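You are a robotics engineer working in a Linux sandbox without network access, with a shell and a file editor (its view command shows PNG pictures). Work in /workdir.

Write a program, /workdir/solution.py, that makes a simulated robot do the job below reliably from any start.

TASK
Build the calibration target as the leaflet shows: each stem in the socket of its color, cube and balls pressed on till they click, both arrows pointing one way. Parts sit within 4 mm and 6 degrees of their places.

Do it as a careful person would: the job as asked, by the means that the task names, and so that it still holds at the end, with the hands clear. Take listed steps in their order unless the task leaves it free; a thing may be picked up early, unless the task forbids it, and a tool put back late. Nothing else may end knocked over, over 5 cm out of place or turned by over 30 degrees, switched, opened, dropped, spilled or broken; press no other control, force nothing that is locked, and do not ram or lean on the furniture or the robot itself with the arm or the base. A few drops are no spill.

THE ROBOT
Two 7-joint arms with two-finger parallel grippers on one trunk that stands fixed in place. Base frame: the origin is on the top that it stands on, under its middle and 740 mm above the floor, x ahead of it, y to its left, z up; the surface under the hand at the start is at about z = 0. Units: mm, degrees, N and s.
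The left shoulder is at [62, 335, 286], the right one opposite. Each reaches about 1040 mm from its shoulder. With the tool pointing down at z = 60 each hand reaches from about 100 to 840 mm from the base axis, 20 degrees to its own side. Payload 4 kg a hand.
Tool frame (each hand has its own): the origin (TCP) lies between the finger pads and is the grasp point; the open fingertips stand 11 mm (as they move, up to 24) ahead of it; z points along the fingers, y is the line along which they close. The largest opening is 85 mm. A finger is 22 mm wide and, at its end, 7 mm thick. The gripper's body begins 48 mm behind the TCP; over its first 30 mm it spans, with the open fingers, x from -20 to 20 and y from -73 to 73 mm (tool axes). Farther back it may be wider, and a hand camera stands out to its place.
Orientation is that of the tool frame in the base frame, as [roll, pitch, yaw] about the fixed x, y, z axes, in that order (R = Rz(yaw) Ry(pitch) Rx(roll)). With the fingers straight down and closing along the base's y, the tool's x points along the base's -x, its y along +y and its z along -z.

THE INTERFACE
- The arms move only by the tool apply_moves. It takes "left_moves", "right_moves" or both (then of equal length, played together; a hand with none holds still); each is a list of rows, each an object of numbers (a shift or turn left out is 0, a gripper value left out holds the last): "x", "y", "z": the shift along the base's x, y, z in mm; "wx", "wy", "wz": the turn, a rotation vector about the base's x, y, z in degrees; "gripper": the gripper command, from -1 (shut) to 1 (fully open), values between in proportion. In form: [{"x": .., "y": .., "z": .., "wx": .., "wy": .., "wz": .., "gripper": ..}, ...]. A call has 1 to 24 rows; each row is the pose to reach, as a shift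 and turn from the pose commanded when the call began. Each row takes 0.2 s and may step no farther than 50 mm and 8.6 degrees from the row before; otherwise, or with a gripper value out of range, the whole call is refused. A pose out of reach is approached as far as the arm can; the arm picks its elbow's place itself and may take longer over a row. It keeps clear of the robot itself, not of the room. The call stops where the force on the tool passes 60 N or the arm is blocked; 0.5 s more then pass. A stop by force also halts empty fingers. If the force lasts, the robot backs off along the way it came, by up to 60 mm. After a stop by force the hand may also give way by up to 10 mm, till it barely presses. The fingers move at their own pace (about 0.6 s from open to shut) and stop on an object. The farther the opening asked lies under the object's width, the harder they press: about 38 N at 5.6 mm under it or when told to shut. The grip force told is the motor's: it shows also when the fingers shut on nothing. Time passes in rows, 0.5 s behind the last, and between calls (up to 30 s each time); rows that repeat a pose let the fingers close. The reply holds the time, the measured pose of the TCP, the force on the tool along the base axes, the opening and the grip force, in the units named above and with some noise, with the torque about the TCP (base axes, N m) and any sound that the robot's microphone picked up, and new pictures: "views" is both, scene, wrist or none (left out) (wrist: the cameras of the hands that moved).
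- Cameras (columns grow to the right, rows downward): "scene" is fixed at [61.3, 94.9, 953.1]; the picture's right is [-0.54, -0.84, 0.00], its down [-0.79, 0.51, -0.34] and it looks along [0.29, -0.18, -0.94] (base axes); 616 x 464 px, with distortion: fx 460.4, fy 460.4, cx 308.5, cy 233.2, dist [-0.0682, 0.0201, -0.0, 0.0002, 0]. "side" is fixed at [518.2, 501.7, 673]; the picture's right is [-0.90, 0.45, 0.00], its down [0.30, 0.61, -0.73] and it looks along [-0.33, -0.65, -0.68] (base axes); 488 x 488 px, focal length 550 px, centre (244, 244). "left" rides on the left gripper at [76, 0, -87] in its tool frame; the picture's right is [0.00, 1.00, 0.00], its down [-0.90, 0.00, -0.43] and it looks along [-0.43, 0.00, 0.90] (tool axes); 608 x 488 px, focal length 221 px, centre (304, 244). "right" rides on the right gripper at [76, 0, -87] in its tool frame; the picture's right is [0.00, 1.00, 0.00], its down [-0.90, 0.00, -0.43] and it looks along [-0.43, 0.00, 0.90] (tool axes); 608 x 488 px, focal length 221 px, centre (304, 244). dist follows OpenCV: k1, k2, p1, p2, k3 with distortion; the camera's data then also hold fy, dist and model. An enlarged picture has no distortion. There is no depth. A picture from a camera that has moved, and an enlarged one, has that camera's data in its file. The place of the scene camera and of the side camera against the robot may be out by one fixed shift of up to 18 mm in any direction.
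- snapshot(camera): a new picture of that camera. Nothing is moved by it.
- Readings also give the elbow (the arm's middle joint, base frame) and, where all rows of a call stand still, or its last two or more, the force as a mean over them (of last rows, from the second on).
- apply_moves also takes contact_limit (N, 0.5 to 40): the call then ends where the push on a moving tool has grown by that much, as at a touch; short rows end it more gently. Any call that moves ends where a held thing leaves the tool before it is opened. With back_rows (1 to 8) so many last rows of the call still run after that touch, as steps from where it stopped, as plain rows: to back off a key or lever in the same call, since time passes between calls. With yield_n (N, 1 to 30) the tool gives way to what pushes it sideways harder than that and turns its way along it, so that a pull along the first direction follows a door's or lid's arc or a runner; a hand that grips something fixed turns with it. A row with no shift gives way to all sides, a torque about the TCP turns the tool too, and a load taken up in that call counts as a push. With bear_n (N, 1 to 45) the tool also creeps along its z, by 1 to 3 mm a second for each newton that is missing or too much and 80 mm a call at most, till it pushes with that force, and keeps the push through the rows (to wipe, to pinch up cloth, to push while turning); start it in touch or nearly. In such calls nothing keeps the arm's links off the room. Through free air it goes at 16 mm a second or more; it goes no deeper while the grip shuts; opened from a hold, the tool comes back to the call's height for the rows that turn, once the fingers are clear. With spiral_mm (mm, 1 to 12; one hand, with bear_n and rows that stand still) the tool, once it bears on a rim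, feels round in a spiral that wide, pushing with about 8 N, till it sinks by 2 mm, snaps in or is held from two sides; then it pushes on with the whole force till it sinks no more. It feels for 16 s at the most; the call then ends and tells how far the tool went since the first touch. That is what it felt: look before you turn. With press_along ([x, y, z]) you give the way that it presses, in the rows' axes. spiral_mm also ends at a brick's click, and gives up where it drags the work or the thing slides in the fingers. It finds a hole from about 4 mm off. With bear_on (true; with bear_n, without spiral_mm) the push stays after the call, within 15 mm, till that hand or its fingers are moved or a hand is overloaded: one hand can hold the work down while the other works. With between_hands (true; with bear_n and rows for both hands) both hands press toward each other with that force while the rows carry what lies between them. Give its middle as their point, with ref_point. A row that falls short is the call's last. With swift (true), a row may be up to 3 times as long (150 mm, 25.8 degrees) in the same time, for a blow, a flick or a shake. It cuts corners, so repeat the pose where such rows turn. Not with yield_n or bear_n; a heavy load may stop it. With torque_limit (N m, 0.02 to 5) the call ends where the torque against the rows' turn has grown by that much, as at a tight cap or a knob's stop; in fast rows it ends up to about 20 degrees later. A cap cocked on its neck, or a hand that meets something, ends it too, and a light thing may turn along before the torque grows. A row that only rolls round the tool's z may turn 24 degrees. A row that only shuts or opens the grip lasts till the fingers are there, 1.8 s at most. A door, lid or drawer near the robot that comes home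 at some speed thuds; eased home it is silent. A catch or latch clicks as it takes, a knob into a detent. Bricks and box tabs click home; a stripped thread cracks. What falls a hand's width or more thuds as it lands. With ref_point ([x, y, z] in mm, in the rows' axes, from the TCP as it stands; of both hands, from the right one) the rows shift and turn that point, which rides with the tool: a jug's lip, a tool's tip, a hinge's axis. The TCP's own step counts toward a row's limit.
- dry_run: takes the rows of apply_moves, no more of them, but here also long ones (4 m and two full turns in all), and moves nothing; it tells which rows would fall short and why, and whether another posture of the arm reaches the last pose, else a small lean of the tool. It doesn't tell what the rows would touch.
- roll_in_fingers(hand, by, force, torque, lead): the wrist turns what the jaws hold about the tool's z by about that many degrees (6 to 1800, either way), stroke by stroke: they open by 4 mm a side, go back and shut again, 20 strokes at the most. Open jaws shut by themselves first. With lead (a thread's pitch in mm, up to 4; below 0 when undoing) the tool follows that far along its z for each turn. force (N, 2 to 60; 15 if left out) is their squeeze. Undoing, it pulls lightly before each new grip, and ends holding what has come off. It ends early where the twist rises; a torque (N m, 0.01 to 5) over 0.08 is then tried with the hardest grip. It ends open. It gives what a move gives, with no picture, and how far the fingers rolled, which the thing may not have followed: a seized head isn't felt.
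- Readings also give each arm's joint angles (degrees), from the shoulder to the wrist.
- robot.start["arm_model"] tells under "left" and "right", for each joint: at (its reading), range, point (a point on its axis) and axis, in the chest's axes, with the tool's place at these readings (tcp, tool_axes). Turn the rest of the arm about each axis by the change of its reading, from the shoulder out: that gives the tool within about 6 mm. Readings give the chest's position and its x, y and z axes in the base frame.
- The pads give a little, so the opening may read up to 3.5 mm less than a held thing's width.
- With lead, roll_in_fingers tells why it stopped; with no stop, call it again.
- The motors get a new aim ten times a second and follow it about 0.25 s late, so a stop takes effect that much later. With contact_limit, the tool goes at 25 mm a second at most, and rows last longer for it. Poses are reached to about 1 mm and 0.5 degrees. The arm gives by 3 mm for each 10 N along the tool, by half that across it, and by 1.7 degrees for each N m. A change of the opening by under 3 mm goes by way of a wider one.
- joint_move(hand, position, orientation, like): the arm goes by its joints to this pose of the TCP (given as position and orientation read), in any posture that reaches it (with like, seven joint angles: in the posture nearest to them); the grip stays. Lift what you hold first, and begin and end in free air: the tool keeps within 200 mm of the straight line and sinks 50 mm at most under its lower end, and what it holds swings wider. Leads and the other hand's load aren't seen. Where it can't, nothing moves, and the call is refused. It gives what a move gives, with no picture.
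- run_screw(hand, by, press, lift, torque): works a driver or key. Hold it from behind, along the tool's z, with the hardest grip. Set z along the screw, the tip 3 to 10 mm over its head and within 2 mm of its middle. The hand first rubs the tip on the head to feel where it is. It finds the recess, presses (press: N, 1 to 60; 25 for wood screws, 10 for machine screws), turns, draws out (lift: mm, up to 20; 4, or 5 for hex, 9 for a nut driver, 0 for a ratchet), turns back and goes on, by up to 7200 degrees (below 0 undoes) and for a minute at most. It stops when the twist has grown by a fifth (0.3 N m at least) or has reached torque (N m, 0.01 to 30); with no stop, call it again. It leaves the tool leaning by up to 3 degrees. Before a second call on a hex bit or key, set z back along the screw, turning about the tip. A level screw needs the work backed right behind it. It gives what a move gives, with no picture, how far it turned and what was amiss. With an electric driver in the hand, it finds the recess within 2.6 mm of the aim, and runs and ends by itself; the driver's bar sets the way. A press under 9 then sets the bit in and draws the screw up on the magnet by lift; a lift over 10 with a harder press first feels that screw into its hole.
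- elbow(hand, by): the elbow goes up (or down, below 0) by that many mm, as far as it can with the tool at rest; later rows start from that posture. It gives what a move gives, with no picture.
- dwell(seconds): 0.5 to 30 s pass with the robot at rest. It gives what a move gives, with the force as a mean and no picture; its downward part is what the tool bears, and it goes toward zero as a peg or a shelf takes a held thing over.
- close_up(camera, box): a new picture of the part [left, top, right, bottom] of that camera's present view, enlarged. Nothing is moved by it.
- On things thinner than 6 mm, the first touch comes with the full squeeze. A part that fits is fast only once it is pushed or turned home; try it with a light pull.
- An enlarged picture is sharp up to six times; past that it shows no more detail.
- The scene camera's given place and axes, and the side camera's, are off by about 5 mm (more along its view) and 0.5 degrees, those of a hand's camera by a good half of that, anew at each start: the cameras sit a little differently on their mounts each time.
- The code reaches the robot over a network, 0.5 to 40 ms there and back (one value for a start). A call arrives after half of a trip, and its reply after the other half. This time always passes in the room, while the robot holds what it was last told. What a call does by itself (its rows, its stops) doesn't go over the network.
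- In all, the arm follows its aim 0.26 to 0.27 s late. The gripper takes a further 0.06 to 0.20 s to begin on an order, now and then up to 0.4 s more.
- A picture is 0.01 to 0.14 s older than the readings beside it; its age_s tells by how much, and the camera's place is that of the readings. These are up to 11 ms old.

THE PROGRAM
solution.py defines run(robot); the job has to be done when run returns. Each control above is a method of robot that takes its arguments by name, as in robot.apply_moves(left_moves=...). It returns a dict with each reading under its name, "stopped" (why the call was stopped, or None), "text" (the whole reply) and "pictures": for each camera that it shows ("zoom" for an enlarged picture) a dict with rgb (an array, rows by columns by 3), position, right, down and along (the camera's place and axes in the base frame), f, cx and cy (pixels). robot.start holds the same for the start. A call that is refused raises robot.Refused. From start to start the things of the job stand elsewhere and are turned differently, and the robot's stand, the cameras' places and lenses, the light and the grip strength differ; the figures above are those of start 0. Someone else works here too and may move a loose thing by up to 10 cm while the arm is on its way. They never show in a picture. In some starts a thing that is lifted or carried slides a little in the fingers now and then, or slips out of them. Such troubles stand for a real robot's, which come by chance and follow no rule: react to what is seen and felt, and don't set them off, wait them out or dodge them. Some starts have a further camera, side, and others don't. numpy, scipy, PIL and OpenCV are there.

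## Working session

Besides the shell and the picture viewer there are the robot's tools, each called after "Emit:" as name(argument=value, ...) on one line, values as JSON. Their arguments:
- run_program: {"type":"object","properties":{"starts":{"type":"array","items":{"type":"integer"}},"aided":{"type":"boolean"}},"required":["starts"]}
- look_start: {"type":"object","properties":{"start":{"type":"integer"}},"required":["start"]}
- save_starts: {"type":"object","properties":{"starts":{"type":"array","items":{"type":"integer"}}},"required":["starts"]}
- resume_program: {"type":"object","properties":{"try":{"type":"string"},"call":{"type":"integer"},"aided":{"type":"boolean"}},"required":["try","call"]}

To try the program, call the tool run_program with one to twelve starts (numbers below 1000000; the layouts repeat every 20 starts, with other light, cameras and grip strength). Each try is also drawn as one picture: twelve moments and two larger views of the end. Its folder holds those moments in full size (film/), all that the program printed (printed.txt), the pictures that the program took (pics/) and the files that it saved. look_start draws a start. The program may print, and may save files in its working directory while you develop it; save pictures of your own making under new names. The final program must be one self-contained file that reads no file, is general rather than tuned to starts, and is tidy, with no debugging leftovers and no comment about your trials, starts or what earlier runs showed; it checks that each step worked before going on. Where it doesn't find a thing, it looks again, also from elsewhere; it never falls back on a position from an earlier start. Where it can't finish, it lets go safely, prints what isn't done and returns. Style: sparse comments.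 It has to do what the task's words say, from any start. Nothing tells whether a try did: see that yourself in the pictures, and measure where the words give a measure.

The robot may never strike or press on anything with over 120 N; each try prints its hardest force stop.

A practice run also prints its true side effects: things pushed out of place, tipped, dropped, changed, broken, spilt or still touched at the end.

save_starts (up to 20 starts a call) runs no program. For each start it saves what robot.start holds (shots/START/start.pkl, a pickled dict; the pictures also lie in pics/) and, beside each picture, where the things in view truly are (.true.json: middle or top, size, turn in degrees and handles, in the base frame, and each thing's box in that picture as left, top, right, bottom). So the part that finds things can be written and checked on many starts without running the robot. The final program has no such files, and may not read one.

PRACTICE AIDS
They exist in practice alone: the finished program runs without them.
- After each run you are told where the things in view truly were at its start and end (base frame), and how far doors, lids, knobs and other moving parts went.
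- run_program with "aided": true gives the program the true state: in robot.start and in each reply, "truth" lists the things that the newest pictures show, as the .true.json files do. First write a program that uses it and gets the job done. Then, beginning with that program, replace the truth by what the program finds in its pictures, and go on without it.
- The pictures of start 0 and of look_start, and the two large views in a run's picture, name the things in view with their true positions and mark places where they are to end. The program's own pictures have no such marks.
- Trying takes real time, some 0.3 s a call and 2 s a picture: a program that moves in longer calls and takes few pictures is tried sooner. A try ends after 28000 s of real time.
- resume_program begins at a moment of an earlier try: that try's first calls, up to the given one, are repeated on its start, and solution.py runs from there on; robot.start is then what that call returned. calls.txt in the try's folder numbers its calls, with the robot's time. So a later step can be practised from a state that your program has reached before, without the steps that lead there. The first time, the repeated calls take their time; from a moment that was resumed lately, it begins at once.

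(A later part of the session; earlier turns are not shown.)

```bash
cd /workdir/dev/src; cat 00_head.py 10_vision.py
```

```text
"""Builds the calibration target in the leaflet's order: cube, stems, balls.

Units are mm, degrees and N. A pose is a 4x4 matrix in the robot's base frame.
"""
import math
from contextlib import suppress
from functools import partial
from itertools import cycle, product

import cv2
import numpy as np
from scipy.spatial.transform import Rotation

# The base: origin on the table under its middle, x along its arrow.
DISC_RADIUS, DISC_TOP = 88.0, 13.0
SOCKET_RADIUS, SOCKET_BORE, SOCKET_TOP = 11.0, 4.2, 32.0
SOCKETS = {"blue": (-48, -50), "green": (-52, 46), "yellow": (34, 60), "red": (40, -56)}
POST_TOP, PEG_TOP = 34.0, 46.0

# The parts: origin in the middle of the lower end, z up, the cube's x along its arrow.
CUBE_SIDE = 40.0
STEM_LENGTH = {"blue": 124.0, "green": 104.0, "yellow": 84.0, "red": 64.0}
STEM_RADIUS, FOOT_RADIUS, FOOT_LENGTH, PIN_RADIUS, PIN_LENGTH = 5.92, 4.0, 16.0, 3.0, 8.0
HOLDER_TOP = 22.0
BALL_RADIUS, BALL_MIDDLE, COLLAR_RADIUS = 12.5, 18.5, 9.0

X, Y, Z = np.eye(3)


class Trouble(Exception):
    """A step did not work; it may be tried again."""


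# ---------------------------------------------------------------- geometry

def pose(position=(0, 0, 0), axes=np.eye(3)):
    result = np.eye(4)
    result[:3, :3], result[:3, 3] = axes, position
    return result


def shift(x=0.0, y=0.0, z=0.0):
    return pose((x, y, z))


def turn(x=0.0, y=0.0, z=0.0):
    return pose(axes=Rotation.from_rotvec([x, y, z], degrees=True).as_matrix())


def nudge(step):
    return shift(*step[:3]) @ turn(*step[3:])


def inverse(frame):
    return pose(-frame[:3, 3] @ frame[:3, :3], frame[:3, :3].T)


def apply(frame, points):
    return np.asarray(points, float) @ frame[:3, :3].T + frame[:3, 3]


def difference(start, end):
    """Shift and rotation vector, along the base axes, that lead from start to end."""
    spin = Rotation.from_matrix(end[:3, :3] @ start[:3, :3].T).as_rotvec(degrees=True)
    return np.r_[end[:3, 3] - start[:3, 3], spin]


def gap(start, end):
    step = difference(start, end)
    return np.linalg.norm(step[:3]), np.linalg.norm(step[3:])


def unit(vectors):
    return vectors / np.maximum(np.linalg.norm(vectors, axis=-1, keepdims=True), 1e-9)


def wrap(angle):
    return (angle + 180) % 360 - 180


def heading(vector):
    return math.degrees(math.atan2(vector[1], vector[0]))


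def lean(frame):
    return math.degrees(math.acos(np.clip(frame[2, 2], -1, 1)))


def flat(point, yaw=0.0, z=0.0):
    return shift(point[0], point[1], z) @ turn(z=yaw)


def hand_pose(point, yaw, pitch=0.0):
    """Fingers down, camera on the side that yaw names; pitch leans the wrist to that side."""
    return pose(point) @ turn(z=yaw) @ turn(y=pitch) @ turn(x=180)


# ---------------------------------------------------------------- pictures

class View:
    def __init__(self, picture, frame=None):
        self.rgb = picture["rgb"]
        self.smooth = cv2.GaussianBlur(self.rgb.astype(np.float32), (0, 0), 0.9)
        self.size = np.array(self.rgb.shape[1::-1])
        self.focal = np.array([picture["f"], picture.get("fy", picture["f"])])
        self.centre = np.array([picture["cx"], picture["cy"]]) - 0.5
        self.bend = np.array(picture.get("dist", (0, 0)), float)[:2]
        self.frame = self.given_frame(picture) if frame is None else frame

    @staticmethod
    def given_frame(picture):
        axes = np.array([picture["right"], picture["down"], picture["along"]]).T
        return pose(picture["position"], Rotation.from_matrix(axes).as_matrix())

    @property
    def eye(self):
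        return self.frame[:3, 3]

    def stretch(self, plane):
        square = np.minimum((plane ** 2).sum(-1, keepdims=True), 4)
        return 1 + self.bend[0] * square + self.bend[1] * square ** 2

    def project(self, points):
        local = (np.asarray(points, float) - self.eye) @ self.frame[:3, :3]
        plane = local[..., :2] / np.maximum(local[..., 2:], 1e-3)
        return self.centre + self.focal * plane * self.stretch(plane)

    def rays(self, pixels):
        bent = plane = (np.asarray(pixels, float) - self.centre) / self.focal
        for _ in range(4):
            plane = bent / self.stretch(plane)
        return unit(np.concatenate([plane, np.ones_like(plane[..., :1])], -1)) @ self.frame[:3, :3].T

    def cast(self, pixels, z):
        """Where the pixels' rays meet the level z."""
        rays = self.rays(pixels)
        return self.eye + rays * (z - self.eye[2]) / np.minimum(rays[..., 2:], -1e-3)

    def scale(self, point):
        """Pixels per mm at that point."""
        return self.focal[0] / max((point - self.eye) @ self.frame[:3, 2], 1.0)

    def inside(self, pixels, margin=1):
        return ((pixels >= margin) & (pixels <= self.size - 1 - margin)).all(-1)

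    def sample(self, pixels, image=None):
        image = self.smooth if image is None else image
        grid = np.clip(pixels, -9, 9999).astype(np.float32)
        grid = grid if grid.ndim == 3 else grid[None]
        values = cv2.remap(image, grid[..., 0], grid[..., 1], cv2.INTER_LINEAR,
                           borderMode=cv2.BORDER_REPLICATE)
        return values if np.ndim(pixels) == 3 else values[0]


# ---------------------------------------------------------------- outlines
# An outline lists visible edge points in the part's frame. Each row holds the point,
# the tangent, the outward direction and the tone: 1 where the inside is the brighter
# side, -1 where it is the darker, 0 where it may be either.

def edge_rows(points, tangents, outward, tone):
    points, tangents, outward = np.broadcast_arrays(points, tangents, outward)
    return np.c_[points, tangents, outward, np.full(len(points), tone)]


def ring(centre, radius, tone=0, count=40, axis=Z):
    first = unit(np.cross(axis, X if abs(axis[0]) < 0.9 else Y))
    angles = np.arange(count)[:, None] * 2 * np.pi / count
    outward = np.cos(angles) * first + np.sin(angles) * np.cross(axis, first)
    return edge_rows(centre + radius * outward, np.cross(axis, outward), outward, tone)


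def line(start, end, outward, tone=0, count=10):
    share = (np.arange(count)[:, None] + 1) / (count + 1)
    return edge_rows(start + share * (end - start), unit(end - start), outward, tone)


def polygon(corners, tone, spacing):
    """The corners run anticlockwise in the plane z = 0."""
    corners = np.c_[corners, np.zeros(len(corners))]
    return np.vstack([line(a, b, unit(np.cross(b - a, Z)), tone, int(np.linalg.norm(b - a) / spacing) + 1)
                      for a, b in zip(corners, np.roll(corners, -1, 0))])


def placed(frame, rows):
    axes = frame[:3, :3].T
    return np.c_[apply(frame, rows[:, :3]), rows[:, 3:6] @ axes, rows[:, 6:9] @ axes, rows[:, 9]]


def cylinder(eye, radius, low, high, count, tone=0):
    """Both flanks and both rims, hidden stretches included."""
    rows = [ring(low * Z, radius, tone, 32), ring(high * Z, radius, tone, 32)]
    distance = np.hypot(*eye[:2])
    if distance > 1.5 * radius:
        for angle in math.atan2(eye[1], eye[0]) + np.array([-1, 1]) * math.acos(radius / distance):
            outward = np.array([math.cos(angle), math.sin(angle), 0])
            rows.append(line(radius * outward + low * Z, radius * outward + high * Z, outward, tone, count))
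    return np.vstack(rows)


def unhidden(rows, eye, girth):
    """Drops what a turned body, of radius girth(z), hides from the eye."""
    steps = np.geomspace(0.6, 60, 28)[:, None, None]
    path = rows[:, :3] + steps * unit(eye - rows[:, :3])
    return rows[~(np.hypot(path[..., 0], path[..., 1]) < girth(path[..., 2]) - 0.08).any(0)]


def stem_girth(length, z):
    shoulder = length - PIN_LENGTH
    profile = [(0, FOOT_RADIUS - 1), (1, FOOT_RADIUS), (FOOT_LENGTH, FOOT_RADIUS),
               (FOOT_LENGTH + 0.4, STEM_RADIUS), (shoulder - 0.5, STEM_RADIUS), (shoulder - 0.1, STEM_RADIUS - 0.5),
               (shoulder, PIN_RADIUS), (length - 1, PIN_RADIUS), (length, PIN_RADIUS - 1)]
    return np.interp(z, *zip(*profile), left=0, right=0)


def stem_outline(length, eye, above=0.0):
    shoulder = length - PIN_LENGTH
    rows = np.vstack([cylinder(eye, FOOT_RADIUS, 1.0, FOOT_LENGTH, 8),
                      cylinder(eye, STEM_RADIUS, FOOT_LENGTH + 0.4, shoulder - 0.5, 24),
                      cylinder(eye, PIN_RADIUS, shoulder, length - 1.0, 5)])
    return unhidden(rows[rows[:, 2] >= above], eye, partial(stem_girth, length))


def ball_girth(z):
    sphere = np.sqrt(np.maximum(BALL_RADIUS ** 2 - (z - BALL_MIDDLE) ** 2, 0))
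    return np.maximum(sphere, COLLAR_RADIUS * ((z > 0) & (z < BALL_MIDDLE)))


def sphere_outline(eye, middle=BALL_MIDDLE * Z):
    share = BALL_RADIUS / np.linalg.norm(eye - middle)
    axis = unit(eye - middle)
    return ring(middle + BALL_RADIUS * share * axis, BALL_RADIUS * math.sqrt(1 - share ** 2), 0, 60, axis)


def ball_outline(eye):
    collar = cylinder(eye, COLLAR_RADIUS, 0.0, 9.0, 6)
    rows = np.vstack([sphere_outline(eye), collar[collar[:, 2] < 8.9], ring(0 * Z, COLLAR_RADIUS, 0, 45)])
    return unhidden(rows, eye, ball_girth)


CUBE_FACES = [turn(), turn(y=90), turn(y=-90), turn(x=90), turn(x=-90)]
CODE_SQUARE = polygon(14.12 * np.array([(1, 1), (-1, 1), (-1, -1), (1, -1)]), -1, 2.0)
CUBE_ARROW = polygon([(12, 0), (-1, 10.3), (-1, 3.6), (-11, 3.6), (-11, -3.6), (-1, -3.6), (-1, -10.3)], 1, 2.0)


def cube_outline(eye):
    rows = [np.zeros((0, 10))]
    for index, face in enumerate(CUBE_FACES):
        frame = shift(z=CUBE_SIDE / 2) @ face @ shift(z=CUBE_SIDE / 2 + 0.3)
        if unit(eye - frame[:3, 3]) @ frame[:3, 2] > 0.25:
            rows.append(placed(frame, np.vstack([CODE_SQUARE, CUBE_ARROW]) if index == 0 else CODE_SQUARE))
    return np.vstack(rows)


def base_outline(eye, empty=tuple(SOCKETS)):
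    rows = []
    for colour, (x, y) in SOCKETS.items():
        rows.append(ring(np.array([x, y, SOCKET_TOP]), SOCKET_RADIUS, 1, 36))
        if colour in empty:
            rows.append(ring(np.array([x, y, SOCKET_TOP]), SOCKET_BORE, -1, 28))
    rim = ring(DISC_TOP * Z, DISC_RADIUS, -1, 90)
    rows.append(rim[((eye - rim[:, :3]) * rim[:, 6:9]).sum(1) < 0])
    return np.vstack(rows)


# ---------------------------------------------------------------- fitting outlines to edges

def in_picture(view, rows):
    """Pixels and outward picture normals of an outline in the base frame."""
    pixels = view.project(rows[:, :3])
    tangents = view.project(rows[:, :3] + 0.05 * rows[:, 3:6]) - pixels
    normals = unit(tangents[:, ::-1] * (1, -1))
    outward = view.project(rows[:, :3] + 0.05 * rows[:, 6:9]) - pixels
    return pixels, normals * np.where((normals * outward).sum(1) < 0, -1, 1)[:, None]


def contrast(inner, outer, tone):
    """Relative strength of an edge of the expected tone."""
    step = inner - outer
    strength = np.where(tone == 0, np.linalg.norm(step, axis=-1) / 1.4,
                        tone * (inner.max(-1) - outer.max(-1)))
    return strength / (0.5 * (inner + outer).mean(-1) + 40)


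def nearest_edges(view, rows, reach):
    """For each outline point: the edge pixel, the normal, its offset and whether there is an edge."""
    pixels, normals = in_picture(view, rows)
    span = max(3.0, reach * view.scale(rows[:, :3].mean(0)))
    offsets = np.arange(-math.ceil(span) - 1, math.ceil(span) + 1.1, 0.5)
    profile = view.sample(pixels[:, None] + offsets[:, None] * normals[:, None])
    inner, outer, offsets = profile[:, :-4], profile[:, 4:], offsets[2:-2]
    strength = contrast(inner, outer, rows[:, 9:])
    peak = (strength[:, 1:-1] >= strength[:, :-2]) & (strength[:, 1:-1] > strength[:, 2:])
    merit = peak * np.sqrt(np.maximum(strength[:, 1:-1], 0)) * np.exp(-(offsets[1:-1] / span) ** 2)
    best = merit.argmax(1) + 1
    index = np.arange(len(rows))
    slope = np.linalg.norm(inner - outer, axis=-1)
    before, at, after = (slope[index, best + k] for k in (-1, 0, 1))
    offset = offsets[best] + 0.25 * np.clip((before - after) / np.minimum(before - 2 * at + after, -1e-6), -2, 2)
    found = (merit.max(1) > 0) & (strength[index, best] > 0.035) & view.inside(pixels, 3)
    return pixels + offset[:, None] * normals, normals, offset, found


def solve(misses, start, spread, tolerance, worth):
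    """Robust least squares with a prior about zero; all the misses count as worth independent ones."""
    values = start.copy()
    for _ in range(2):
        miss = misses(values)
        slopes = np.array([(misses(values + 1e-3 * e) - miss) / 1e-3 for e in np.eye(len(values))]).T
        weights = worth / max(len(miss), worth) / (1 + (miss / tolerance) ** 2) ** 1.5 / 0.3 ** 2
        normal = slopes.T @ (slopes * weights[:, None]) + np.diag(spread ** -2.0)
        values -= np.linalg.solve(normal, slopes.T @ (weights * miss) + values / spread ** 2)
    return values


def fit(views, outline, place, spread, reach):
    """Fits the values of place(values, view), a part's pose, to the views' edges.

    Gives the values and the share of the outline that lies on edges.
    """
    spread = np.maximum(np.asarray(spread, float), 1e-3)
    values = np.zeros(len(spread))
    reaches = np.r_[np.geomspace(reach, 0.4, 5), 0.4]
    for step, width in enumerate(reaches):
        marks, hits = [], [np.zeros(1)]
        for view in views:
            frame = place(values, view)
            rows = outline(apply(inverse(frame), view.eye))
            if len(rows):
                edges, normals, offsets, found = nearest_edges(view, placed(frame, rows), width)
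                scale = view.scale(frame[:3, 3])
                marks.append((view, rows[found, :3], edges[found], normals[found] / scale))
                hits.append(found & (np.abs(offsets) < max(1.2, 0.25 * scale)))
        if step == len(reaches) - 1 or not marks:
            return values, np.concatenate(hits).mean()

        def misses(trial):
            return np.concatenate([((view.project(apply(place(trial, view), points)) - edges) * normals).sum(1)
                                   for view, points, edges, normals in marks])

        values = solve(misses, values, spread, 0.4 * width, 20 * len(views) ** 2)


def locate(views, outline, guess, spread, reach=2.0, about=None):
    """Refines a part's pose; spread bounds its shifts and turns in the frame about."""
    about = guess if about is None else about
    rest = inverse(about) @ guess

    def place(values, _view=None):
        return about @ nudge(values) @ rest

    values, support = fit(views, outline, place, spread, reach)
    return place(values), support


def likeliest(view, outline, guesses, blur, count=3):
    """The guesses whose outlines lie best on the picture's edges, at a coarse scale."""
    width = max(1.0, blur * view.scale(guesses[0][:3, 3]))
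    image = cv2.GaussianBlur(view.smooth, (0, 0), 0.5 * width)
    merits, rows, seen_from = [], None, None
    for guess in guesses:
        eye = apply(inverse(guess), view.eye)
        if rows is None or unit(eye) @ seen_from < 0.995:
            rows, seen_from = outline(eye), unit(eye)
        pixels, normals = in_picture(view, placed(guess, rows))
        inner, outer = view.sample(np.array([pixels - width * normals, pixels + width * normals]), image)
        strength = np.clip(contrast(inner, outer, rows[:, 9]), -0.3, 0.3) * view.inside(pixels)
        merits.append(strength.sum() / (len(rows) + 10))
    return [guesses[i] for i in np.argsort(merits)[::-1][:count]]
```

```bash
cd /workdir/dev/src; cat 15_find.py 20_arm.py
```

```text
# ---------------------------------------------------------------- finding things on the table

CELL, TALLEST = 2.5, 270
GRID = np.stack(np.meshgrid(np.arange(-250, 850, CELL), np.arange(-750, 750, CELL), indexing="ij"), -1)
HUES = {"red": (0.87, 0.49, 0.12), "yellow": (0.15, 0.99, 0.3),
        "green": (-0.96, 0.28, 0.1), "blue": (-0.47, -0.88, 0.2)}


def ramp(values, low, high):
    return np.clip((values - low) / (high - low), 0, 1).astype(np.float32)


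def on_level(points, z):
    return np.concatenate([points[..., :2], np.full_like(points[..., :1], z)], -1)


def round_mean(layer, inner, outer):
    steps = CELL * np.arange(-int(outer / CELL), int(outer / CELL) + 1)
    radius = np.hypot(*np.meshgrid(steps, steps))
    kernel = ((radius >= inner) & (radius <= outer)).astype(np.float32)
    return cv2.filter2D(layer, -1, kernel / kernel.sum())


class Overview:
    """A wide picture, read for colours and laid out over the table."""

    def __init__(self, view):
        self.view = view
        red, green, blue = np.log(view.smooth + 8).transpose(2, 0, 1)
        self.light = (red + green + blue) / 3
        self.redness, self.warmth = red - green, (red + green) / 2 - blue
        pixels = view.project(on_level(GRID[100:300:2, 120:480:2], 0))
        samples = view.sample(pixels[view.inside(pixels)], np.dstack([self.warmth, self.redness, self.light]))
        warmth, redness, light = samples[samples[:, 2] > np.percentile(samples[:, 2], 90) - 0.7].T
        levels = np.arange(-0.1, 0.5, 0.01)
        counts = np.array([(np.abs(warmth - level) < 0.02).sum() for level in levels])
        level = levels[np.nonzero(counts >= 0.35 * counts.max())[0][-1]]
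        bare = np.abs(warmth - level + 0.01) < 0.04
        self.coolness = np.median(warmth[bare]) - self.warmth
        self.light -= np.median(light[bare])
        off = np.hypot(self.coolness, self.redness - np.median(redness[bare]))
        self.table = ramp(off, 0.075, 0.05) * ramp(self.light, -1.1, -0.9)

    def colour(self, name):
        x, y, floor = HUES[name]
        along, across = x * self.redness + y * self.warmth, x * self.warmth - y * self.redness
        return ramp(along - 2 * np.abs(across), floor, floor + 0.25)

    def layer(self, image, z, grid=GRID):
        pixels = self.view.project(on_level(grid, z))
        return self.view.sample(pixels, image) * self.view.inside(pixels)

    def bare_around(self, z, inner, outer):
        return round_mean(self.layer(self.table, z), inner, outer)


def peaks(score, least, apart=28.0, count=8):
    """Grid indices of the highest separate peaks."""
    score, found = score.copy(), []
    while len(found) < count and score.max() > least:
        found.append(np.unravel_index(score.argmax(), score.shape))
        score[np.linalg.norm(GRID - GRID[found[-1]], axis=-1) < apart] = 0
    return found


def agreed(scores):
    """Sums the cameras' scores, allowing for their small errors."""
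    return sum(0.5 * score + 0.5 * round_mean(cv2.dilate(score, np.ones((7, 7))), 0, 6) for score in scores)


def find_base(overviews):
    best, found = 1.8, None
    for overview in overviews:
        layers = {name: round_mean(overview.layer(overview.colour(name), SOCKET_TOP), 0, 9) for name in SOCKETS}
        for yaw in range(0, 360, 4):
            score = 0
            for name, socket in SOCKETS.items():
                cells = np.round(apply(turn(z=yaw), (*socket, 0))[:2] / CELL).astype(int)
                score = score + np.roll(np.minimum(1.5 * layers[name], 0.9 + 0.1 * layers[name]), -cells, (0, 1))
            if score.max() > best:
                best, found = score.max(), flat(GRID[np.unravel_index(score.argmax(), score.shape)], yaw)
    return found


def find_cubes(overviews):
    """Poses of code faces on the table; the turn is known to a quarter only."""
    steps = CELL / 3 * np.arange(-34, 35)
    x, y = np.meshgrid(steps, steps, indexing="ij")
    yaws, scores = np.arange(0, 90, 7.5), []
    layers = [(overview.layer(np.exp(overview.light), CUBE_SIDE), ramp(overview.bare_around(20, 35, 50), 0.2, 0.6))
              for overview in overviews]
    for yaw in np.radians(yaws):
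        size = np.maximum(abs(x * math.cos(yaw) + y * math.sin(yaw)), abs(y * math.cos(yaw) - x * math.sin(yaw)))
        margin, frame = (cv2.resize(np.float32((size > low) & (size < high)), (23, 23), interpolation=cv2.INTER_AREA)
                         for low, high in ((15, 19), (10, 13)))
        views = []
        for layer, free in layers:
            means = [cv2.filter2D(layer, -1, part / part.sum()) for part in (margin, frame)]
            spread = cv2.filter2D(layer ** 2, -1, margin / margin.sum()) - means[0] ** 2
            views.append(free * ramp(means[0] - means[1] - np.sqrt(np.maximum(spread, 0)), 0.05, 0.6))
        scores.append(agreed(views))
    scores = np.array(scores)
    return [flat(GRID[at], yaws[scores[:, at[0], at[1]].argmax()]) for at in peaks(scores.max(0), 0.25, 50.0)]


def find_stems(overviews, colour):
    length, scores = STEM_LENGTH[colour], []
    foot = HOLDER_TOP - FOOT_LENGTH
    for overview in overviews:
        image = overview.colour(colour)
        layers = [overview.layer(image, z) for z in np.linspace(HOLDER_TOP + 4, foot + length - 12, 5)]
        body = np.mean(layers, 0)
        bulky = round_mean(np.float32(overview.bare_around(HOLDER_TOP, 0, 55) < 0.01), 0, 52) > 0.002
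        scores.append(~bulky * ramp(round_mean(body, 0, 4) - round_mean(body, 12, 16), 0.15, 0.8))
    return [flat(GRID[at], z=foot) for at in peaks(agreed(scores), 0.25, 45.0)]


def find_balls(overviews):
    scores = []
    for overview in overviews:
        grey = ramp(overview.coolness, 0.04, 0.11) * ramp(overview.coolness, 0.3, 0.24) * ramp(overview.light, -0.9, -0.6)
        free = ramp(overview.bare_around(BALL_MIDDLE, 17, 24), 0.5, 0.85)
        scores.append(free * ramp(round_mean(overview.layer(grey, BALL_MIDDLE), 0, 10), 0.45, 0.9))
    return [flat(GRID[at]) for at in peaks(agreed(scores), 0.55, 24.0)]


def clutter(overviews):
    """Columns (x, y, radius, top) that enclose whatever no picture shows to be free."""
    grid = GRID[::6, ::6]
    solid, top = np.ones(grid.shape[:2], bool), np.zeros(grid.shape[:2])
    for z in range(5, TALLEST, 15):
        for overview in overviews:
            solid &= overview.layer(overview.table, z, grid) < 0.5
        top[solid] = z + 5
    return np.c_[grid[top > 0], np.full((top > 0).sum(), 10.0), top[top > 0]]


# ---------------------------------------------------------------- the arms

CAMERA_AXES = Rotation.from_matrix([[0, -0.9028, -0.4301], [1, 0, 0], [0, -0.4301, 0.9028]]).as_matrix()
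CAMERA_MOUNT = pose((76.3, 0, -86.7), CAMERA_AXES)
ROW_KEYS = ("x", "y", "z", "wx", "wy", "wz")
FULL_WIDTH, WRIST_LENGTH = 85.0, 309.5
PARK_POSTURE = [0, 1, 0, 92, 0, 87, 99]


def hand_points(width):
    """Points on the outside of a hand with that opening, in the tool frame; the fingertips come first."""
    inner, tip = width / 2, math.sqrt(57 ** 2 - ((width - 12) / 2) ** 2) - 32.7
    corners = [(11, inner, tip), (11, inner + 7, tip), (11, inner + 14, 5), (18, inner + 30, -20),
               (18, inner / 2 + 48, -45), (20, 70, -68), (20, 20, -48), (27, 27, -98), (32, 32, -200), (32, 32, -300)]
    points = [(a * x, b * y, z) for x, y, z in corners for a in (1, -1) for b in (1, -1)]
    boxes = [(63, 17, -82), (80, 17, -82), (97, 17, -82), (97, 17, -116), (-36, 18, -80), (-55, 18, -80),
             (-55, 18, -120), (40, 45, -140), (75, 45, -140), (75, 20, -140)]
    return np.array(points + [(x, b * y, z) for x, y, z in boxes for b in (1, -1)])


def twist_between(start, end):
    """The turn about the vertical that brings start nearest to end."""
    _, _, z, w = Rotation.from_matrix(end[:3, :3] @ start[:3, :3].T).as_quat()
    return wrap(2 * math.degrees(math.atan2(z, w)))


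def blend(start, end, share, twist):
    rest = difference(start, turn(z=-twist) @ end)[3:]
    axes = (turn(z=share * twist) @ turn(*share * rest) @ start)[:3, :3]
    return pose(start[:3, 3] + share * (end[:3, 3] - start[:3, 3]), axes)


def glide(start, end, speed, twist):
    """Row poses that ease in and out; speed is in mm per row."""
    angle = abs(twist) + gap(start, turn(z=-twist) @ end)[1]
    length = max(gap(start, end)[0] / speed, angle / 8.3)
    steps = [0.5, 0.4, 0.12] if length > 0.3 else [1.0]
    while sum(steps) < length:
        steps.insert(1, 1.0)
    return [blend(start, end, share, twist) for share in np.cumsum(steps) / sum(steps)]


def raised(frame, z):
    return shift(z=max(0.0, z - frame[2, 3])) @ frame


class Arm:
    def __init__(self, robot, name, readings):
        self.robot, self.name, self.readings = robot, name, readings
        self.side = 1 if name == "left" else -1
        chest = pose(readings["chest position"], np.array(readings["chest axes"]).T)
        self.shoulder = apply(chest, robot.start["arm_model"][name]["point"][1])
        self.park = hand_pose((380, 380 * self.side, 380), -90 * self.side)
        self.mount = CAMERA_MOUNT
        self.aim = self.pose
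        self.snapped = False

    @property
    def pose(self):
        axes = Rotation.from_euler("xyz", self.readings[f"{self.name}_orientation"], degrees=True).as_matrix()
        return pose(self.readings[f"{self.name}_position"], axes)

    @property
    def width(self):
        return float(self.readings[f"{self.name}_width"])

    def to_wrist(self, tool):
        return apply(tool, -WRIST_LENGTH * Z) - self.shoulder

    def wind(self, tool):
        """Roughly the angle of the last joint."""
        return wrap(heading(tool[:3, 0]) - heading(self.to_wrist(tool)))

    def twist(self, start, end):
        """The turn about the vertical that keeps the last joint off its ends."""
        shortest = twist_between(start, end)
        swing = wrap(heading(self.to_wrist(end)) - heading(self.to_wrist(start)))
        if abs(shortest) < 15 and abs(swing) < 15:
            return shortest
        return shortest + 360 * round((self.wind(end) - self.wind(start) + swing - shortest) / 360)

    def strain(self, tool):
        """A cost that grows as the hand leans and as the arm nears its limits."""
        reach, wind, tilt = np.linalg.norm(self.to_wrist(tool)), abs(self.wind(tool)), 180 - lean(tool)
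        if not 248 < reach < 728 or wind > 160 or tilt > 62:
            return math.inf
        return (max(0, 290 - reach, reach - 620) / 4) ** 2 + (max(0, wind - 60) / 6) ** 2 + tilt * (8 + tilt / 5)

    def take(self, reply):
        self.readings.update(reply)
        heard = [line for line in reply["text"].lower().splitlines() if line.startswith("heard")]
        self.snapped |= any("snap" in line or "click" in line for line in heard)

    def rows(self, poses, width=None):
        grip = {} if width is None else {"gripper": float(np.clip(2 * width / FULL_WIDTH - 1, -1, 1))}
        return {f"{self.name}_moves": [dict(zip(ROW_KEYS, difference(self.aim, p).tolist()), **grip) for p in poses]}

    def play(self, poses, width=None, **options):
        """One call; gives why it was stopped, if it was."""
        self.take(self.robot.apply_moves(**self.rows(poses, width), **options))
        distance, angle = gap(poses[-1], self.pose)
        self.aim = poses[-1] if distance < 1.8 and angle < 1.0 and not self.readings["stopped"] else self.pose
        return self.readings["stopped"]

    def move(self, target, speed=45.0, width=None, **options):
        for _ in range(5):
            poses = glide(self.aim, target, speed, self.twist(self.aim, target))
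            poses = poses if len(poses) <= 24 else poses[:16]
            if self.play(poses, width, **options):
                raise Trouble(f"the {self.name} arm was stopped: {self.readings['stopped']}")
            distance, angle = gap(target, self.pose)
            if distance < 2.5 and angle < 1.5:
                return
        raise Trouble(f"the {self.name} arm falls short")

    def settle(self, target):
        """Takes out what is left of the error across the way down."""
        for _ in range(3):
            error = difference(self.pose, target)[:3]
            if np.hypot(*error[:2]) > 0.5:
                self.play([pose(0.6 * error) @ self.aim] * 2)

    def can_follow(self, waypoints):
        poses, start = [], self.aim
        for end in waypoints:
            twist = self.twist(start, end)
            count = int(abs(twist) / 70) + 1
            poses += [blend(start, end, (k + 1) / count, twist) for k in range(count)]
            start = end
        try:
            return "fall short" not in self.robot.dry_run(**self.rows(poses))["text"]
        except self.robot.Refused:
            return False

    def swing_to_park(self):
        """Goes by the joints, which also brings the arm into its usual posture."""
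        with suppress(Trouble):
            self.move(raised(self.aim, self.park[2, 3]))
        angles = Rotation.from_matrix(self.park[:3, :3]).as_euler("xyz", degrees=True)
        with suppress(self.robot.Refused):
            self.take(self.robot.joint_move(hand=self.name, position=self.park[:3, 3].tolist(),
                                            orientation=angles.tolist(), like=PARK_POSTURE))
            self.aim = self.pose

    @property
    def parked(self):
        return gap(self.pose, self.park)[0] < 10

    def grip(self, width):
        self.play([self.aim] * 2, width)

    def look(self, point=None, radius=0.0):
        """A picture of the hand's camera, enlarged around the point if one is given."""
        if point is None:
            picture = self.robot.snapshot(camera=self.name)["pictures"][self.name]
        else:
            wide = View(self.robot.start["pictures"][self.name], self.pose @ self.mount)
            half = np.maximum(1.15 * radius * wide.scale(point), wide.size / 12)
            middle = wide.project(point)
            box = np.r_[np.clip(middle - half, 0, wide.size - 40), np.clip(middle + half, 40, wide.size)]
            picture = self.robot.close_up(camera=self.name, box=box.round().astype(int).tolist())["pictures"]["zoom"]
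        tool = pose(self.pose[:3, 3], View.given_frame(picture)[:3, :3] @ CAMERA_AXES.T)
        return View(picture, tool @ self.mount)
```

```bash
cd /workdir/dev/src; cat 30_parts.py 80_debug.py 90_record.py
```

```text
# ---------------------------------------------------------------- the parts

PITCHES = (0, 12, -12, 22, -22, 33, -33, 45, -45)


class Part:
    """A part is gripped at the height hold, which then lies depth ahead of the TCP; it sinks in by stroke."""

    spins = range(0, 360, 15)
    clicks = True

    def __init__(self, name, seat):
        self.name, self.seat = name, seat
        self.pose = self.arm = self.held = None
        self.done = False

    @property
    def opening(self):
        return self.width + 23

    def spine(self):
        return np.linspace(0, self.height, int(self.height / 14) + 2)[:, None] * Z

    def columns(self):
        points = apply(self.pose, self.spine())
        return np.c_[points[:, :2], np.full(len(points), self.radius), points[:, 2] + self.radius * (lean(self.pose) > 30)]

    def hull(self):
        """Points on the part's outside."""
        return np.vstack([self.spine() + self.radius * side for side in (X, Y, -X, -Y)])

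    def headings(self):
        if lean(self.pose) < 30:
            return range(0, 360, 15)
        return heading(self.pose[:3, 2]) + np.array([0, 180])

    def grasps(self):
        floor = self.pose[2, 3]
        for yaw, pitch in product(self.headings(), PITCHES):
            tool = hand_pose(apply(self.pose, self.hold * Z), yaw, pitch) @ shift(z=-self.depth)
            yield shift(z=max(0, floor + 2.5 - apply(tool, hand_points(self.width)[:8])[:, 2].min())) @ tool

    def attitudes(self, place):
        return [place]

    def resting(self, view, guess):
        """The pose near the guess that fits the picture best, and its support."""
        guesses = [shift(x, y) @ frame for frame in self.attitudes(guess) for x, y in product(range(-6, 7, 2), repeat=2)]
        fits = [locate([view], self.shown, frame, self.slack, 2.0, pose(apply(frame, self.hold * Z)))
                for frame in likeliest(view, self.shown, guesses, 1.0)]
        return max(fits, key=lambda found: found[1])

    def shown(self, eye):
        return self.outline(eye)


class Cube(Part):
    width = height = CUBE_SIDE
    radius, hold, depth, stroke = 26.0, 20.0, 12.0, PEG_TOP - POST_TOP
    spins = (0,)
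    slack, play, view_radius = (3, 3, 0, 0, 0, 5), (0.5, 0.5, 3, 1, 1, 2), 95
    outline = staticmethod(cube_outline)
    find = staticmethod(find_cubes)

    def __init__(self):
        super().__init__("cube", shift(z=POST_TOP))

    def headings(self):
        axis = min(self.pose[:3, :3].T, key=lambda direction: abs(direction[2]))
        return heading(axis) + np.arange(0, 360, 90)

    def attitudes(self, place):
        return [place @ turn(z=yaw) for yaw in range(0, 360, 90)]


class Stem(Part):
    width, radius, depth, stroke = 2 * STEM_RADIUS, STEM_RADIUS, 4.5, FOOT_LENGTH
    clicks = False
    slack, play, view_radius = (3, 3, 0, 0.5, 0.5, 0), (0.5, 0.5, 2, 0.4, 0.4, 0), 50

    def __init__(self, colour):
        super().__init__(f"{colour} stem", shift(*SOCKETS[colour], SOCKET_TOP - FOOT_LENGTH))
        self.colour, self.height = colour, STEM_LENGTH[colour]
        self.hold = self.height - 22.5

    def outline(self, eye):
        return stem_outline(self.height, eye)

    def shown(self, eye):
        return stem_outline(self.height, eye, FOOT_LENGTH + 1)

    def find(self, overviews):
        return find_stems(overviews, self.colour)


class Ball(Part):
    width, height = 2 * BALL_RADIUS, BALL_MIDDLE + BALL_RADIUS
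    radius, hold, depth, stroke = BALL_RADIUS, BALL_MIDDLE, 9.0, PIN_LENGTH
    slack, play, view_radius = (3, 3, 0, 0, 0, 0), (0.7, 0.7, 3, 1, 1, 0), 32
    outline = staticmethod(ball_outline)
    find = staticmethod(find_balls)

    def __init__(self, stem):
        super().__init__(f"ball on the {stem.name}", stem.seat @ shift(z=stem.height - PIN_LENGTH))
        self.stem = stem


def overlaps(points, columns):
    """For each point and column: how far the point lies inside the column's side and under its top."""
    near = columns[np.linalg.norm(columns[:, :2] - points[:, :2].mean(0), axis=1) < 260]
    side = near[:, 2] - np.linalg.norm(points[:, None, :2] - near[:, :2], axis=-1)
    return side, near[:, 3] - points[:, 2:]


def crowding(points, columns):
    depth = np.minimum(*overlaps(points, columns)).max(1, initial=-99)
    depth[8:] = np.maximum(depth[8:], 5 - points[8:, 2])
    return (np.clip(depth + 12, 0, 40) ** 2).sum() / 4


def headroom(points, columns, margin=18.0):
    """How far the points have to rise to clear the columns."""
    side, under = overlaps(points, columns)
    return max(under[side > -margin].max(initial=-99), -points[:, 2].min())




# ---- dev only
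np.set_printoptions(precision=1, suppress=True, linewidth=200)
_NOW = [0.0]
def _log(*a): print('  [%.0f]' % _NOW[0], *a)
def _p(T): return 'None' if T is None else '(%.1f %.1f %.1f y%.1f l%.1f)' % (*T[:3, 3], heading(T[:3, 0]), min(lean(T), 180 - lean(T)))
def _wrap(cls, name, after):
    f = getattr(cls, name)
    def g(*a, **k):
        r = f(*a, **k); after(r, *a, **k); return r
    setattr(cls, name, g)
def _take(r, arm, reply):
    _NOW[0] = reply['time']
    extra = [l for l in reply['text'].split('\n') if l and not l.startswith(('time', 'left_', 'right_', 'chest', 'left joints', 'right joints'))]
    extra = [e[:60] if 'changed by as much' not in e else 'TOUCH' for e in extra]
    if extra or reply['stopped']: _log(arm.name, _p(arm.pose), 'F', np.array(reply[arm.name + '_wrist_force']), 'w', arm.width, reply['stopped'] if not extra else extra)
_wrap(Arm, 'take', _take)
_wrap(Job, 'survey', lambda r, j: _log('survey base', _p(j.base), *[p.name[:3] + _p(p.pose) for p in j.parts if not p.done]))
_wrap(Job, 'calibrate', lambda r, j, a: _log('calib', a.name, difference(CAMERA_MOUNT, a.mount), _p(j.base)))
_wrap(Job, 'plan', lambda r, j, p: _log('plan', p.name, r[0].name, _p(r[1]), 'height %.0f' % r[2][-1][2, 3], 'via' * (len(r[2]) > 2)))
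_wrap(Job, 'inspect', lambda r, j, a, p: _log('inspect', _p(p.pose), 'sup', _SUP[-3:]))
_wrap(Job, 'check_base', lambda r, j, *a: _log('base', _p(j.base), r, 'sup', _SUP[-1:]))
_wrap(Job, 'align', lambda r, j, p, t: _log('align', _p(r), 'change', difference(t, r), 'sup', _SUP[-2:]))
_wrap(Job, 'press', lambda r, j, p, t: _log('press', r, difference(t, p.arm.pose)))
_SUP = []
_fit = fit
def fit(*a, **k):
    r = _fit(*a, **k); _SUP.append(round(float(r[1]), 2)); return r
_TRUTH = []
def _true(part, T):
    c = apply(T, part.height / 2 * Z)
    name = 'marker ball' if isinstance(part, Ball) else 'code cube' if isinstance(part, Cube) else part.name
    t = min((t for t in _TRUTH if t['name'] == name), key=lambda t: np.linalg.norm(c - t['centre']), default=None)
    return None if t is None else (np.array(t['centre']) - c, t['tilt'], t['yaw'])
_mh = Job.measure_held
def _measure(j, part, view):
    old = part.held.copy(); n = len(_SUP); r = _mh(j, part, view); tool = part.arm.pose
    t = _true(part, tool @ old); c = part.height / 2 * Z
    _log('held moved', apply(part.held, c) - apply(old, c), difference(old, part.held)[3:], 'sup', _SUP[n:], 'TRUE', t and (t[0] @ tool[:3, :3], t[1]))
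    return r
Job.measure_held = _measure


import pickle as _pk, time as _tm, traceback as _tb
np.set_printoptions(precision=1, suppress=True, linewidth=200)
class _Rec:
    def __init__(s, robot):
        s._r = robot; s.Refused = robot.Refused; s.start = robot.start; s._f = open('rec.pkl', 'wb'); s._put('start', {}, robot.start)
    def _put(s, name, kw, r):
        if isinstance(r, dict):
            r = dict(r); r['pictures'] = {c: {k: v for k, v in p.items() if k != 'rgb'} for c, p in r.get('pictures', {}).items()}
        _pk.dump((name, kw, r), s._f); s._f.flush()
    def __getattr__(s, name):
        def f(**kw):
            try: r = getattr(s._r, name)(**kw)
            except s.Refused as e:
                s._put(name, kw, str(e)); raise
            if 'truth' in r: globals()['_TRUTH'] = r['truth']
            s._put(name, kw, r); return r
        return f
_run = run
def run(robot):
    t = _tm.time()
    try: _run(_Rec(robot))
    finally: print('real seconds %.0f' % (_tm.time() - t))
```

```bash
cd /workdir/dev/src; cat 40_job.py
```

```text
# ---------------------------------------------------------------- the job

VANTAGES = [(340, 170, 0), (220, 130, 0), (400, 330, 70), (330, 20, -60), (220, 420, 120), (470, 170, 0)]
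ATTEMPTS = 8


class Job:
    def __init__(self, robot):
        self.robot = robot
        readings = dict(robot.start)
        self.arms = [Arm(robot, name, readings) for name in ("left", "right")]
        self.stems = [Stem(colour) for colour in STEM_LENGTH]
        self.parts = [Cube(), *self.stems, *map(Ball, reversed(self.stems))]
        self.base = None
        self.clutter = np.zeros((0, 4))
        self.vantages = cycle(VANTAGES)
        self.mistaken = []

    # Getting about

    def obstacles(self, but=None):
        columns = [self.clutter] + [part.columns() for part in self.parts
                                    if part is not but and part.pose is not None and not part.arm]
        if self.base is not None:
            sockets = [(*apply(self.base, (x, y, 0))[:2], SOCKET_RADIUS, SOCKET_TOP) for x, y in SOCKETS.values()]
            columns += [sockets, [(*self.base[:2, 3], DISC_RADIUS, DISC_TOP), (*self.base[:2, 3], 10, PEG_TOP)]]
        return np.vstack(columns)

    def extent(self, arm):
        """Points on the hand and on what it holds, in the tool frame."""
        loads = [apply(part.held, part.hull()) for part in self.parts if part.arm is arm]
        return np.vstack([hand_points(min(arm.width, FULL_WIDTH)), *loads])

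    def safe_height(self, arm, waypoints):
        points, columns, height = self.extent(arm), self.obstacles(), 0.0
        for start, end in zip(waypoints, waypoints[1:]):
            twist = arm.twist(start, end)
            for share in np.linspace(0, 1, int(gap(start, end)[0] / 20 + abs(twist) / 15) + 2):
                tool = blend(start, end, share, twist)
                height = max(height, tool[2, 3] + headroom(apply(tool, points), columns, 25.0) + 22)
        return height

    def route(self, arm, target, above=0.0):
        """Waypoints over everything to above the target, from where the arm can go down to it."""
        for via in ([], [hand_pose((400, 120 * arm.side, 0), -30 * arm.side)]):
            height = self.safe_height(arm, [arm.aim, *via, target])
            way = [raised(frame, height) for frame in (arm.aim, *via, shift(z=above) @ target)]
            if arm.can_follow(way + [target]):
                return way
        return None

    def follow(self, arm, way, width=None):
        for frame in way:
            if max(gap(arm.aim, frame)) > 1.5:
                arm.move(frame, width=width)

    def travel(self, arm, target):
        self.make_room(arm)
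        way = self.route(arm, target)
        if way is None:
            raise Trouble(f"the {arm.name} arm finds no way")
        self.follow(arm, way + [target])

    def make_room(self, arm=None):
        """Parks every arm but that one."""
        for other in self.arms * 2:
            if other is not arm and not other.parked:
                with suppress(Trouble):
                    self.follow(other, self.route(other, other.park) or [])
                if not other.parked:
                    other.swing_to_park()

    def lower(self, arm, target):
        """Straight down; near anything the arm goes slowly and stops at a touch."""
        room = headroom(apply(target, self.extent(arm)), self.obstacles()) + 6
        if arm.aim[2, 3] > target[2, 3] + room + 10:
            arm.move(shift(z=max(room, 0)) @ target, 30.0)
        else:
            self.follow(arm, [raised(target, arm.aim[2, 3])])
        if room > 0:
            arm.move(target, 5.0, contact_limit=7)

    # Finding things

    def survey(self):
        """Looks over the table, from other places each time."""
        self.make_room()
        overviews = [Overview(View(self.robot.snapshot(camera="scene")["pictures"]["scene"]))]
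        x, y, yaw = next(self.vantages)
        for arm in self.arms:
            with suppress(Trouble):
                self.travel(arm, hand_pose((x, y * arm.side, 370), yaw * arm.side))
                overviews.append(Overview(arm.look()))
        seen = [find_base([overview]) for overview in overviews]
        if seen[0] is not None and any(frame is not None for frame in seen[1:]):
            offset = np.mean([frame[:3, 3] for frame in seen[1:] if frame is not None], 0) - seen[0][:3, 3]
            overviews[0].view.frame = pose(np.clip(offset, -25, 25)) @ overviews[0].view.frame
        base = find_base(overviews)
        if base is not None and (self.base is None or gap(base, self.base)[0] > 10 or gap(base, self.base)[1] > 8):
            self.set_base(base)
        self.assign(overviews)
        self.clutter = clutter(overviews)
        known = [(part.pose, 42) for part in self.parts if part.pose is not None and not part.arm]
        for frame, radius in known + [(self.base, DISC_RADIUS + 15)] * (self.base is not None):
            near = np.linalg.norm(self.clutter[:, :2] - frame[:2, 3], axis=1) < radius
            self.clutter[near, 3] = np.minimum(self.clutter[near, 3], HOLDER_TOP if frame[2, 3] > 3 else 0)
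        self.clutter = self.clutter[self.clutter[:, 3] > 0]

    def assign(self, overviews):
        loose = [part for part in self.parts if not part.done and not part.arm]
        for part in loose:
            part.pose = None
        for part in loose:
            taken = [other.pose for other in loose if other.pose is not None]
            found = [frame for frame in part.find(overviews) if all(gap(frame, other)[0] > 20 for other in taken)]
            part.pose = min(found, key=lambda frame: sum(gap(frame, other)[0] < 25 for other in self.mistaken),
                            default=None)

    def set_base(self, base):
        for part in self.parts:
            if part.done:
                part.pose = base @ inverse(self.base) @ part.pose
        self.base = base

    def base_outline(self, eye):
        return base_outline(eye, [stem.colour for stem in self.stems if not stem.done])

    def calibrate(self, arm):
        """Finds how the hand's camera sits, from three looks at the base."""
        views = []
        bearing = heading(self.base[:3, 3] - arm.shoulder)
        for wind, back, height in ((85, 60, 190), (0, 0, 135), (-85, 30, 150)):
            self.travel(arm, hand_pose(self.base[:3, 3] + height * Z, bearing + wind * arm.side) @ shift(x=-back))
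            if not views:
                self.check_base(arm, 5.0)
            views.append(arm.look(self.base[:3, 3] + 20 * Z, 105))

        def place(values, view):
            return view.frame @ inverse(view.frame @ nudge(values[:6])) @ self.base @ flat(values[6:8], values[8])

        values, support = fit(views, self.base_outline, place, (5, 5, 5, 0.6, 0.6, 0.6, 10, 10, 5), 6.0)
        if support < 0.7:
            raise Trouble("the base is not seen clearly")
        arm.mount = arm.mount @ nudge(values[:6])
        self.set_base(self.base @ flat(values[6:8], values[8]))

    def check_base(self, arm, reach=3.0):
        """Updates the base from where the hand is; gives whether it has stayed in its place."""
        view, spread = arm.look(), (5, 5, 0, 0, 0, 3)
        base, support = locate([view], self.base_outline, self.base, spread, reach)
        guess = find_base([Overview(view)]) if support < 0.6 else None
        if guess is not None:
            base, support = max((base, support), locate([view], self.base_outline, guess, spread, 5.0),
                                key=lambda found: found[1])
        if support < 0.3:
            self.base_lost = True
            raise Trouble("the base is not where it was")
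        stayed = max(gap(base, self.base)) < 5
        self.set_base(base)
        return stayed

    def inspect(self, arm, part):
        """Finds the part again from close by."""
        view, expected = arm.look(), part.pose
        found = sorted(part.find([Overview(view)]), key=lambda frame: gap(frame, expected)[0])
        for guess in found[:3] + [expected]:
            frame, support = part.resting(view, guess)
            if support > 0.55 and gap(frame, expected)[0] < 150:
                part.pose = frame
                return
        self.mistaken.append(expected)
        part.pose = None
        raise Trouble("not found where it was expected")

    # Choosing how to hold a part

    def cost(self, arm, tool, part, columns):
        strain = arm.strain(tool)
        if strain == math.inf:
            return strain
        return strain + crowding(apply(tool, hand_points(part.opening)), columns)

    def placings(self, arm, part, held):
        """The hand's poses with the part on its seat and their costs, the best first."""
        columns = self.obstacles(part)
        tools = [self.base @ part.seat @ turn(z=spin) @ inverse(held) for spin in part.spins]
        costs = [(self.cost(arm, tool, part, columns) + abs(arm.twist(arm.aim, tool)) / 5, tool) for tool in tools]
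        return sorted((entry for entry in costs if entry[0] < math.inf), key=lambda entry: entry[0])

    def plan(self, part):
        """The arm, the grasp and the way to it."""
        columns, options = self.obstacles(part), {}
        for arm in self.arms:
            known = {}
            for grasp in part.grasps():
                cost = self.cost(arm, grasp, part, columns)
                held = inverse(grasp) @ part.pose
                key = tuple(np.round(held[:3, 2], 1)) if len(part.spins) > 1 else held.tobytes()
                if cost < math.inf and key not in known:
                    known[key] = self.placings(arm, part, held)
                if cost < math.inf and known[key]:
                    cost += known[key][0][0] + abs(arm.twist(arm.aim, grasp)) / 3 + 60 * arm.parked
                    options.setdefault(arm, []).append((cost, grasp, known[key]))
        ranked = sorted(((*option, arm) for arm in options for option in options[arm]), key=lambda option: option[0])
        blocked = []
        for _, grasp, placings, arm in ranked:
            if any(other is arm and gap(grasp, frame)[1] < 20 for other, frame in blocked):
                continue
            self.make_room(arm)
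            way = self.route(arm, grasp, 65.0)
            if way and any(self.route(arm, tool) for _, tool in placings[:6:2]):
                return arm, grasp, way
            blocked.append((arm, grasp))
        self.mistaken.append(part.pose)
        part.pose = None
        raise Trouble("out of reach")

    # Taking and fitting a part

    def fetch(self, part):
        watcher = None
        for _ in range(5):
            arm, grasp, way = self.plan(part)
            if arm is watcher and np.hypot(*difference(arm.aim, grasp)[:2]) < 25:
                break
            self.follow(arm, way, part.opening)
            if abs(arm.width - part.opening) > 5:
                arm.grip(part.opening)
            room = headroom(apply(grasp, self.extent(arm)), self.obstacles(), 25.0)
            self.follow(arm, [shift(z=max(65.0, room + 22)) @ grasp])
            self.inspect(arm, part)
            watcher = arm
        else:
            raise Trouble("it does not stay in one place")
        self.lower(arm, grasp)
        if isinstance(part, Stem):
            arm.settle(grasp)
        arm.grip(0)
        if not -4 < arm.width - part.width < 2.5:
            raise Trouble(f"the fingers closed to {arm.width:.0f} mm")
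        part.arm, part.held, part.home = arm, inverse(arm.pose) @ part.pose, part.pose
        part.held[1, 3] -= apply(part.held, part.hold * Z)[1]
        arm.move(shift(z=25) @ arm.aim, 10.0)

    def bring(self, part):
        """Carries the part over its seat; gives the hand's pose with the part seated."""
        arm = part.arm
        for _ in range(3):
            ways = ((self.route(arm, tool, part.stroke + 30), tool) for _, tool in self.placings(arm, part, part.held))
            way, tool = next((option for option in ways if option[0]), (None, None))
            if way is None:
                raise Trouble("its seat is out of reach")
            self.follow(arm, way)
            if self.check_base(arm):
                return self.seated_pose(part, self.base @ part.seat, tool)
        raise Trouble("the base does not stay in one place")

    @staticmethod
    def seated_pose(part, seat, near):
        tool = seat @ inverse(part.held)
        spin = twist_between(tool, near) if len(part.spins) > 1 else 0
        return seat @ turn(z=spin) @ inverse(part.held)

    def measure_held(self, part, view):
        """A part may have slid in the fingers."""
        tool = part.arm.pose
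        guess = tool @ part.held
        pads = pose(apply(guess, part.hold * Z), tool[:3, :3])
        spread = (0.5, 0.4, 0.5, 0.3, 0.5, 0.4)
        frame, support = locate([view], part.outline, guess, spread, 1.5, pads)
        slides = [pads @ shift(z=z) @ turn(y=pitch) @ inverse(pads) @ guess
                  for pitch, z in product(np.arange(-15, 15.1, 1.5), np.arange(-6, 18, 1.5))]
        fits = [locate([view], part.outline, slide, spread, 1.5, pads)
                for slide in likeliest(view, part.outline, slides, 0.8, 4)]
        frame, support = max([(frame, support + 0.08)] + fits, key=lambda found: found[1])
        part.held = inverse(tool) @ frame

    def align(self, part, tool):
        """Sees the part and its seat in one picture."""
        arm, seat = part.arm, self.base @ part.seat
        self.lower(arm, shift(z=part.stroke + 24) @ tool)
        entry = apply(seat, part.stroke * Z)
        top = apply(arm.pose @ part.held, part.height * Z)
        view = arm.look((entry + top) / 2, part.view_radius)
        self.measure_held(part, view)
        if isinstance(part, Ball):
            stem = part.stem
            frame, support = locate([view], stem.shown, self.base @ stem.seat, (1, 1, 0, 0.6, 0.6, 0), 2.5)
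            seat = pose(apply(frame, (stem.height - PIN_LENGTH) * Z))
        else:
            frame, support = locate([view], self.base_outline, self.base, (1, 1, 0, 0, 0, 0.3))
            seat = frame @ part.seat
        return self.seated_pose(part, seat, tool)

    def push(self, arm, end, force):
        count = min(24, int(abs(arm.aim[2, 3] - end[2, 3]) / 1.5) + 1)
        drops = np.linspace(0, end[2, 3] - arm.aim[2, 3], count + 1)[1:]
        arm.play([shift(z=drop) @ arm.aim for drop in drops], contact_limit=force)

    def press(self, part, tool):
        """Gives whether the part went home."""
        arm = part.arm
        arm.snapped = False
        self.push(arm, shift(z=-8) @ tool, 9)
        if arm.pose[2, 3] - tool[2, 3] > 3 and not arm.snapped:
            arm.play([arm.aim] * 2, bear_n=12, spiral_mm=4, press_along=[0, 0, -1])
        for force in (20, 35):
            if part.clicks and not arm.snapped and arm.pose[2, 3] - tool[2, 3] < part.stroke - 3:
                self.push(arm, shift(z=-force / 2 - 3) @ arm.pose, force)
        return arm.snapped if part.clicks else arm.pose[2, 3] - tool[2, 3] < 3

    def mount(self, part):
        arm = part.arm
        tool = self.align(part, self.bring(part))
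        arm.move(shift(z=part.stroke + 4) @ tool, 5.0, contact_limit=7)
        arm.settle(shift(z=part.stroke + 4) @ tool)
        if not self.press(part, tool):
            raise Trouble("it did not go home")
        part.pose = seat = self.base @ part.seat
        self.release(part)
        view = arm.look(apply(seat, part.hold * Z), max(30, 0.45 * part.height))
        frame, support = locate([view], part.shown, seat, part.play, 2.5)
        part.done = True
        print("seen", difference(seat, frame), support)

    def release(self, part):
        arm = part.arm
        arm.play([shift(z=1.5) @ arm.aim] * 2)
        arm.grip(part.opening)
        part.arm = None
        arm.move(shift(z=60) @ arm.pose, 20.0)

    def recover(self, part):
        if part.arm and part.arm.width < part.width - 5:
            part.arm = part.pose = None
        for arm in self.arms:
            if not arm.parked:
                with suppress(Trouble):
                    if arm is not part.arm:
                        arm.grip(part.opening)
                    arm.move(raised(arm.aim, self.safe_height(arm, [arm.aim, arm.aim])), 20.0)

    def fit_part(self, part):
        for _ in range(ATTEMPTS):
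            try:
                if part.pose is None:
                    self.survey()
                if part.pose is None:
                    raise Trouble("not seen")
                if not part.arm:
                    self.fetch(part)
                self.mount(part)
                print(f"{part.name}: in place")
                return True
            except Trouble as trouble:
                print(f"{part.name}: {trouble}")
                self.recover(part)
        return False

    def prepare(self):
        for arm in self.arms:
            arm.swing_to_park()
        waiting = list(self.arms)
        for _ in range(ATTEMPTS):
            try:
                self.survey()
                if self.base is None:
                    raise Trouble("not seen")
                while waiting:
                    self.calibrate(waiting[-1])
                    waiting.pop()
                return True
            except Trouble as trouble:
                print(f"base: {trouble}")
        return False

    def run(self):
        if self.prepare():
            for part in self.parts:
                if not self.fit_part(part):
                    break
        self.make_room()
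        missing = [part.name for part in self.parts if not part.done]
        print("Not done: " + ", ".join(missing) if missing else "The target is built.")


def run(robot):
    Job(robot).run()
```

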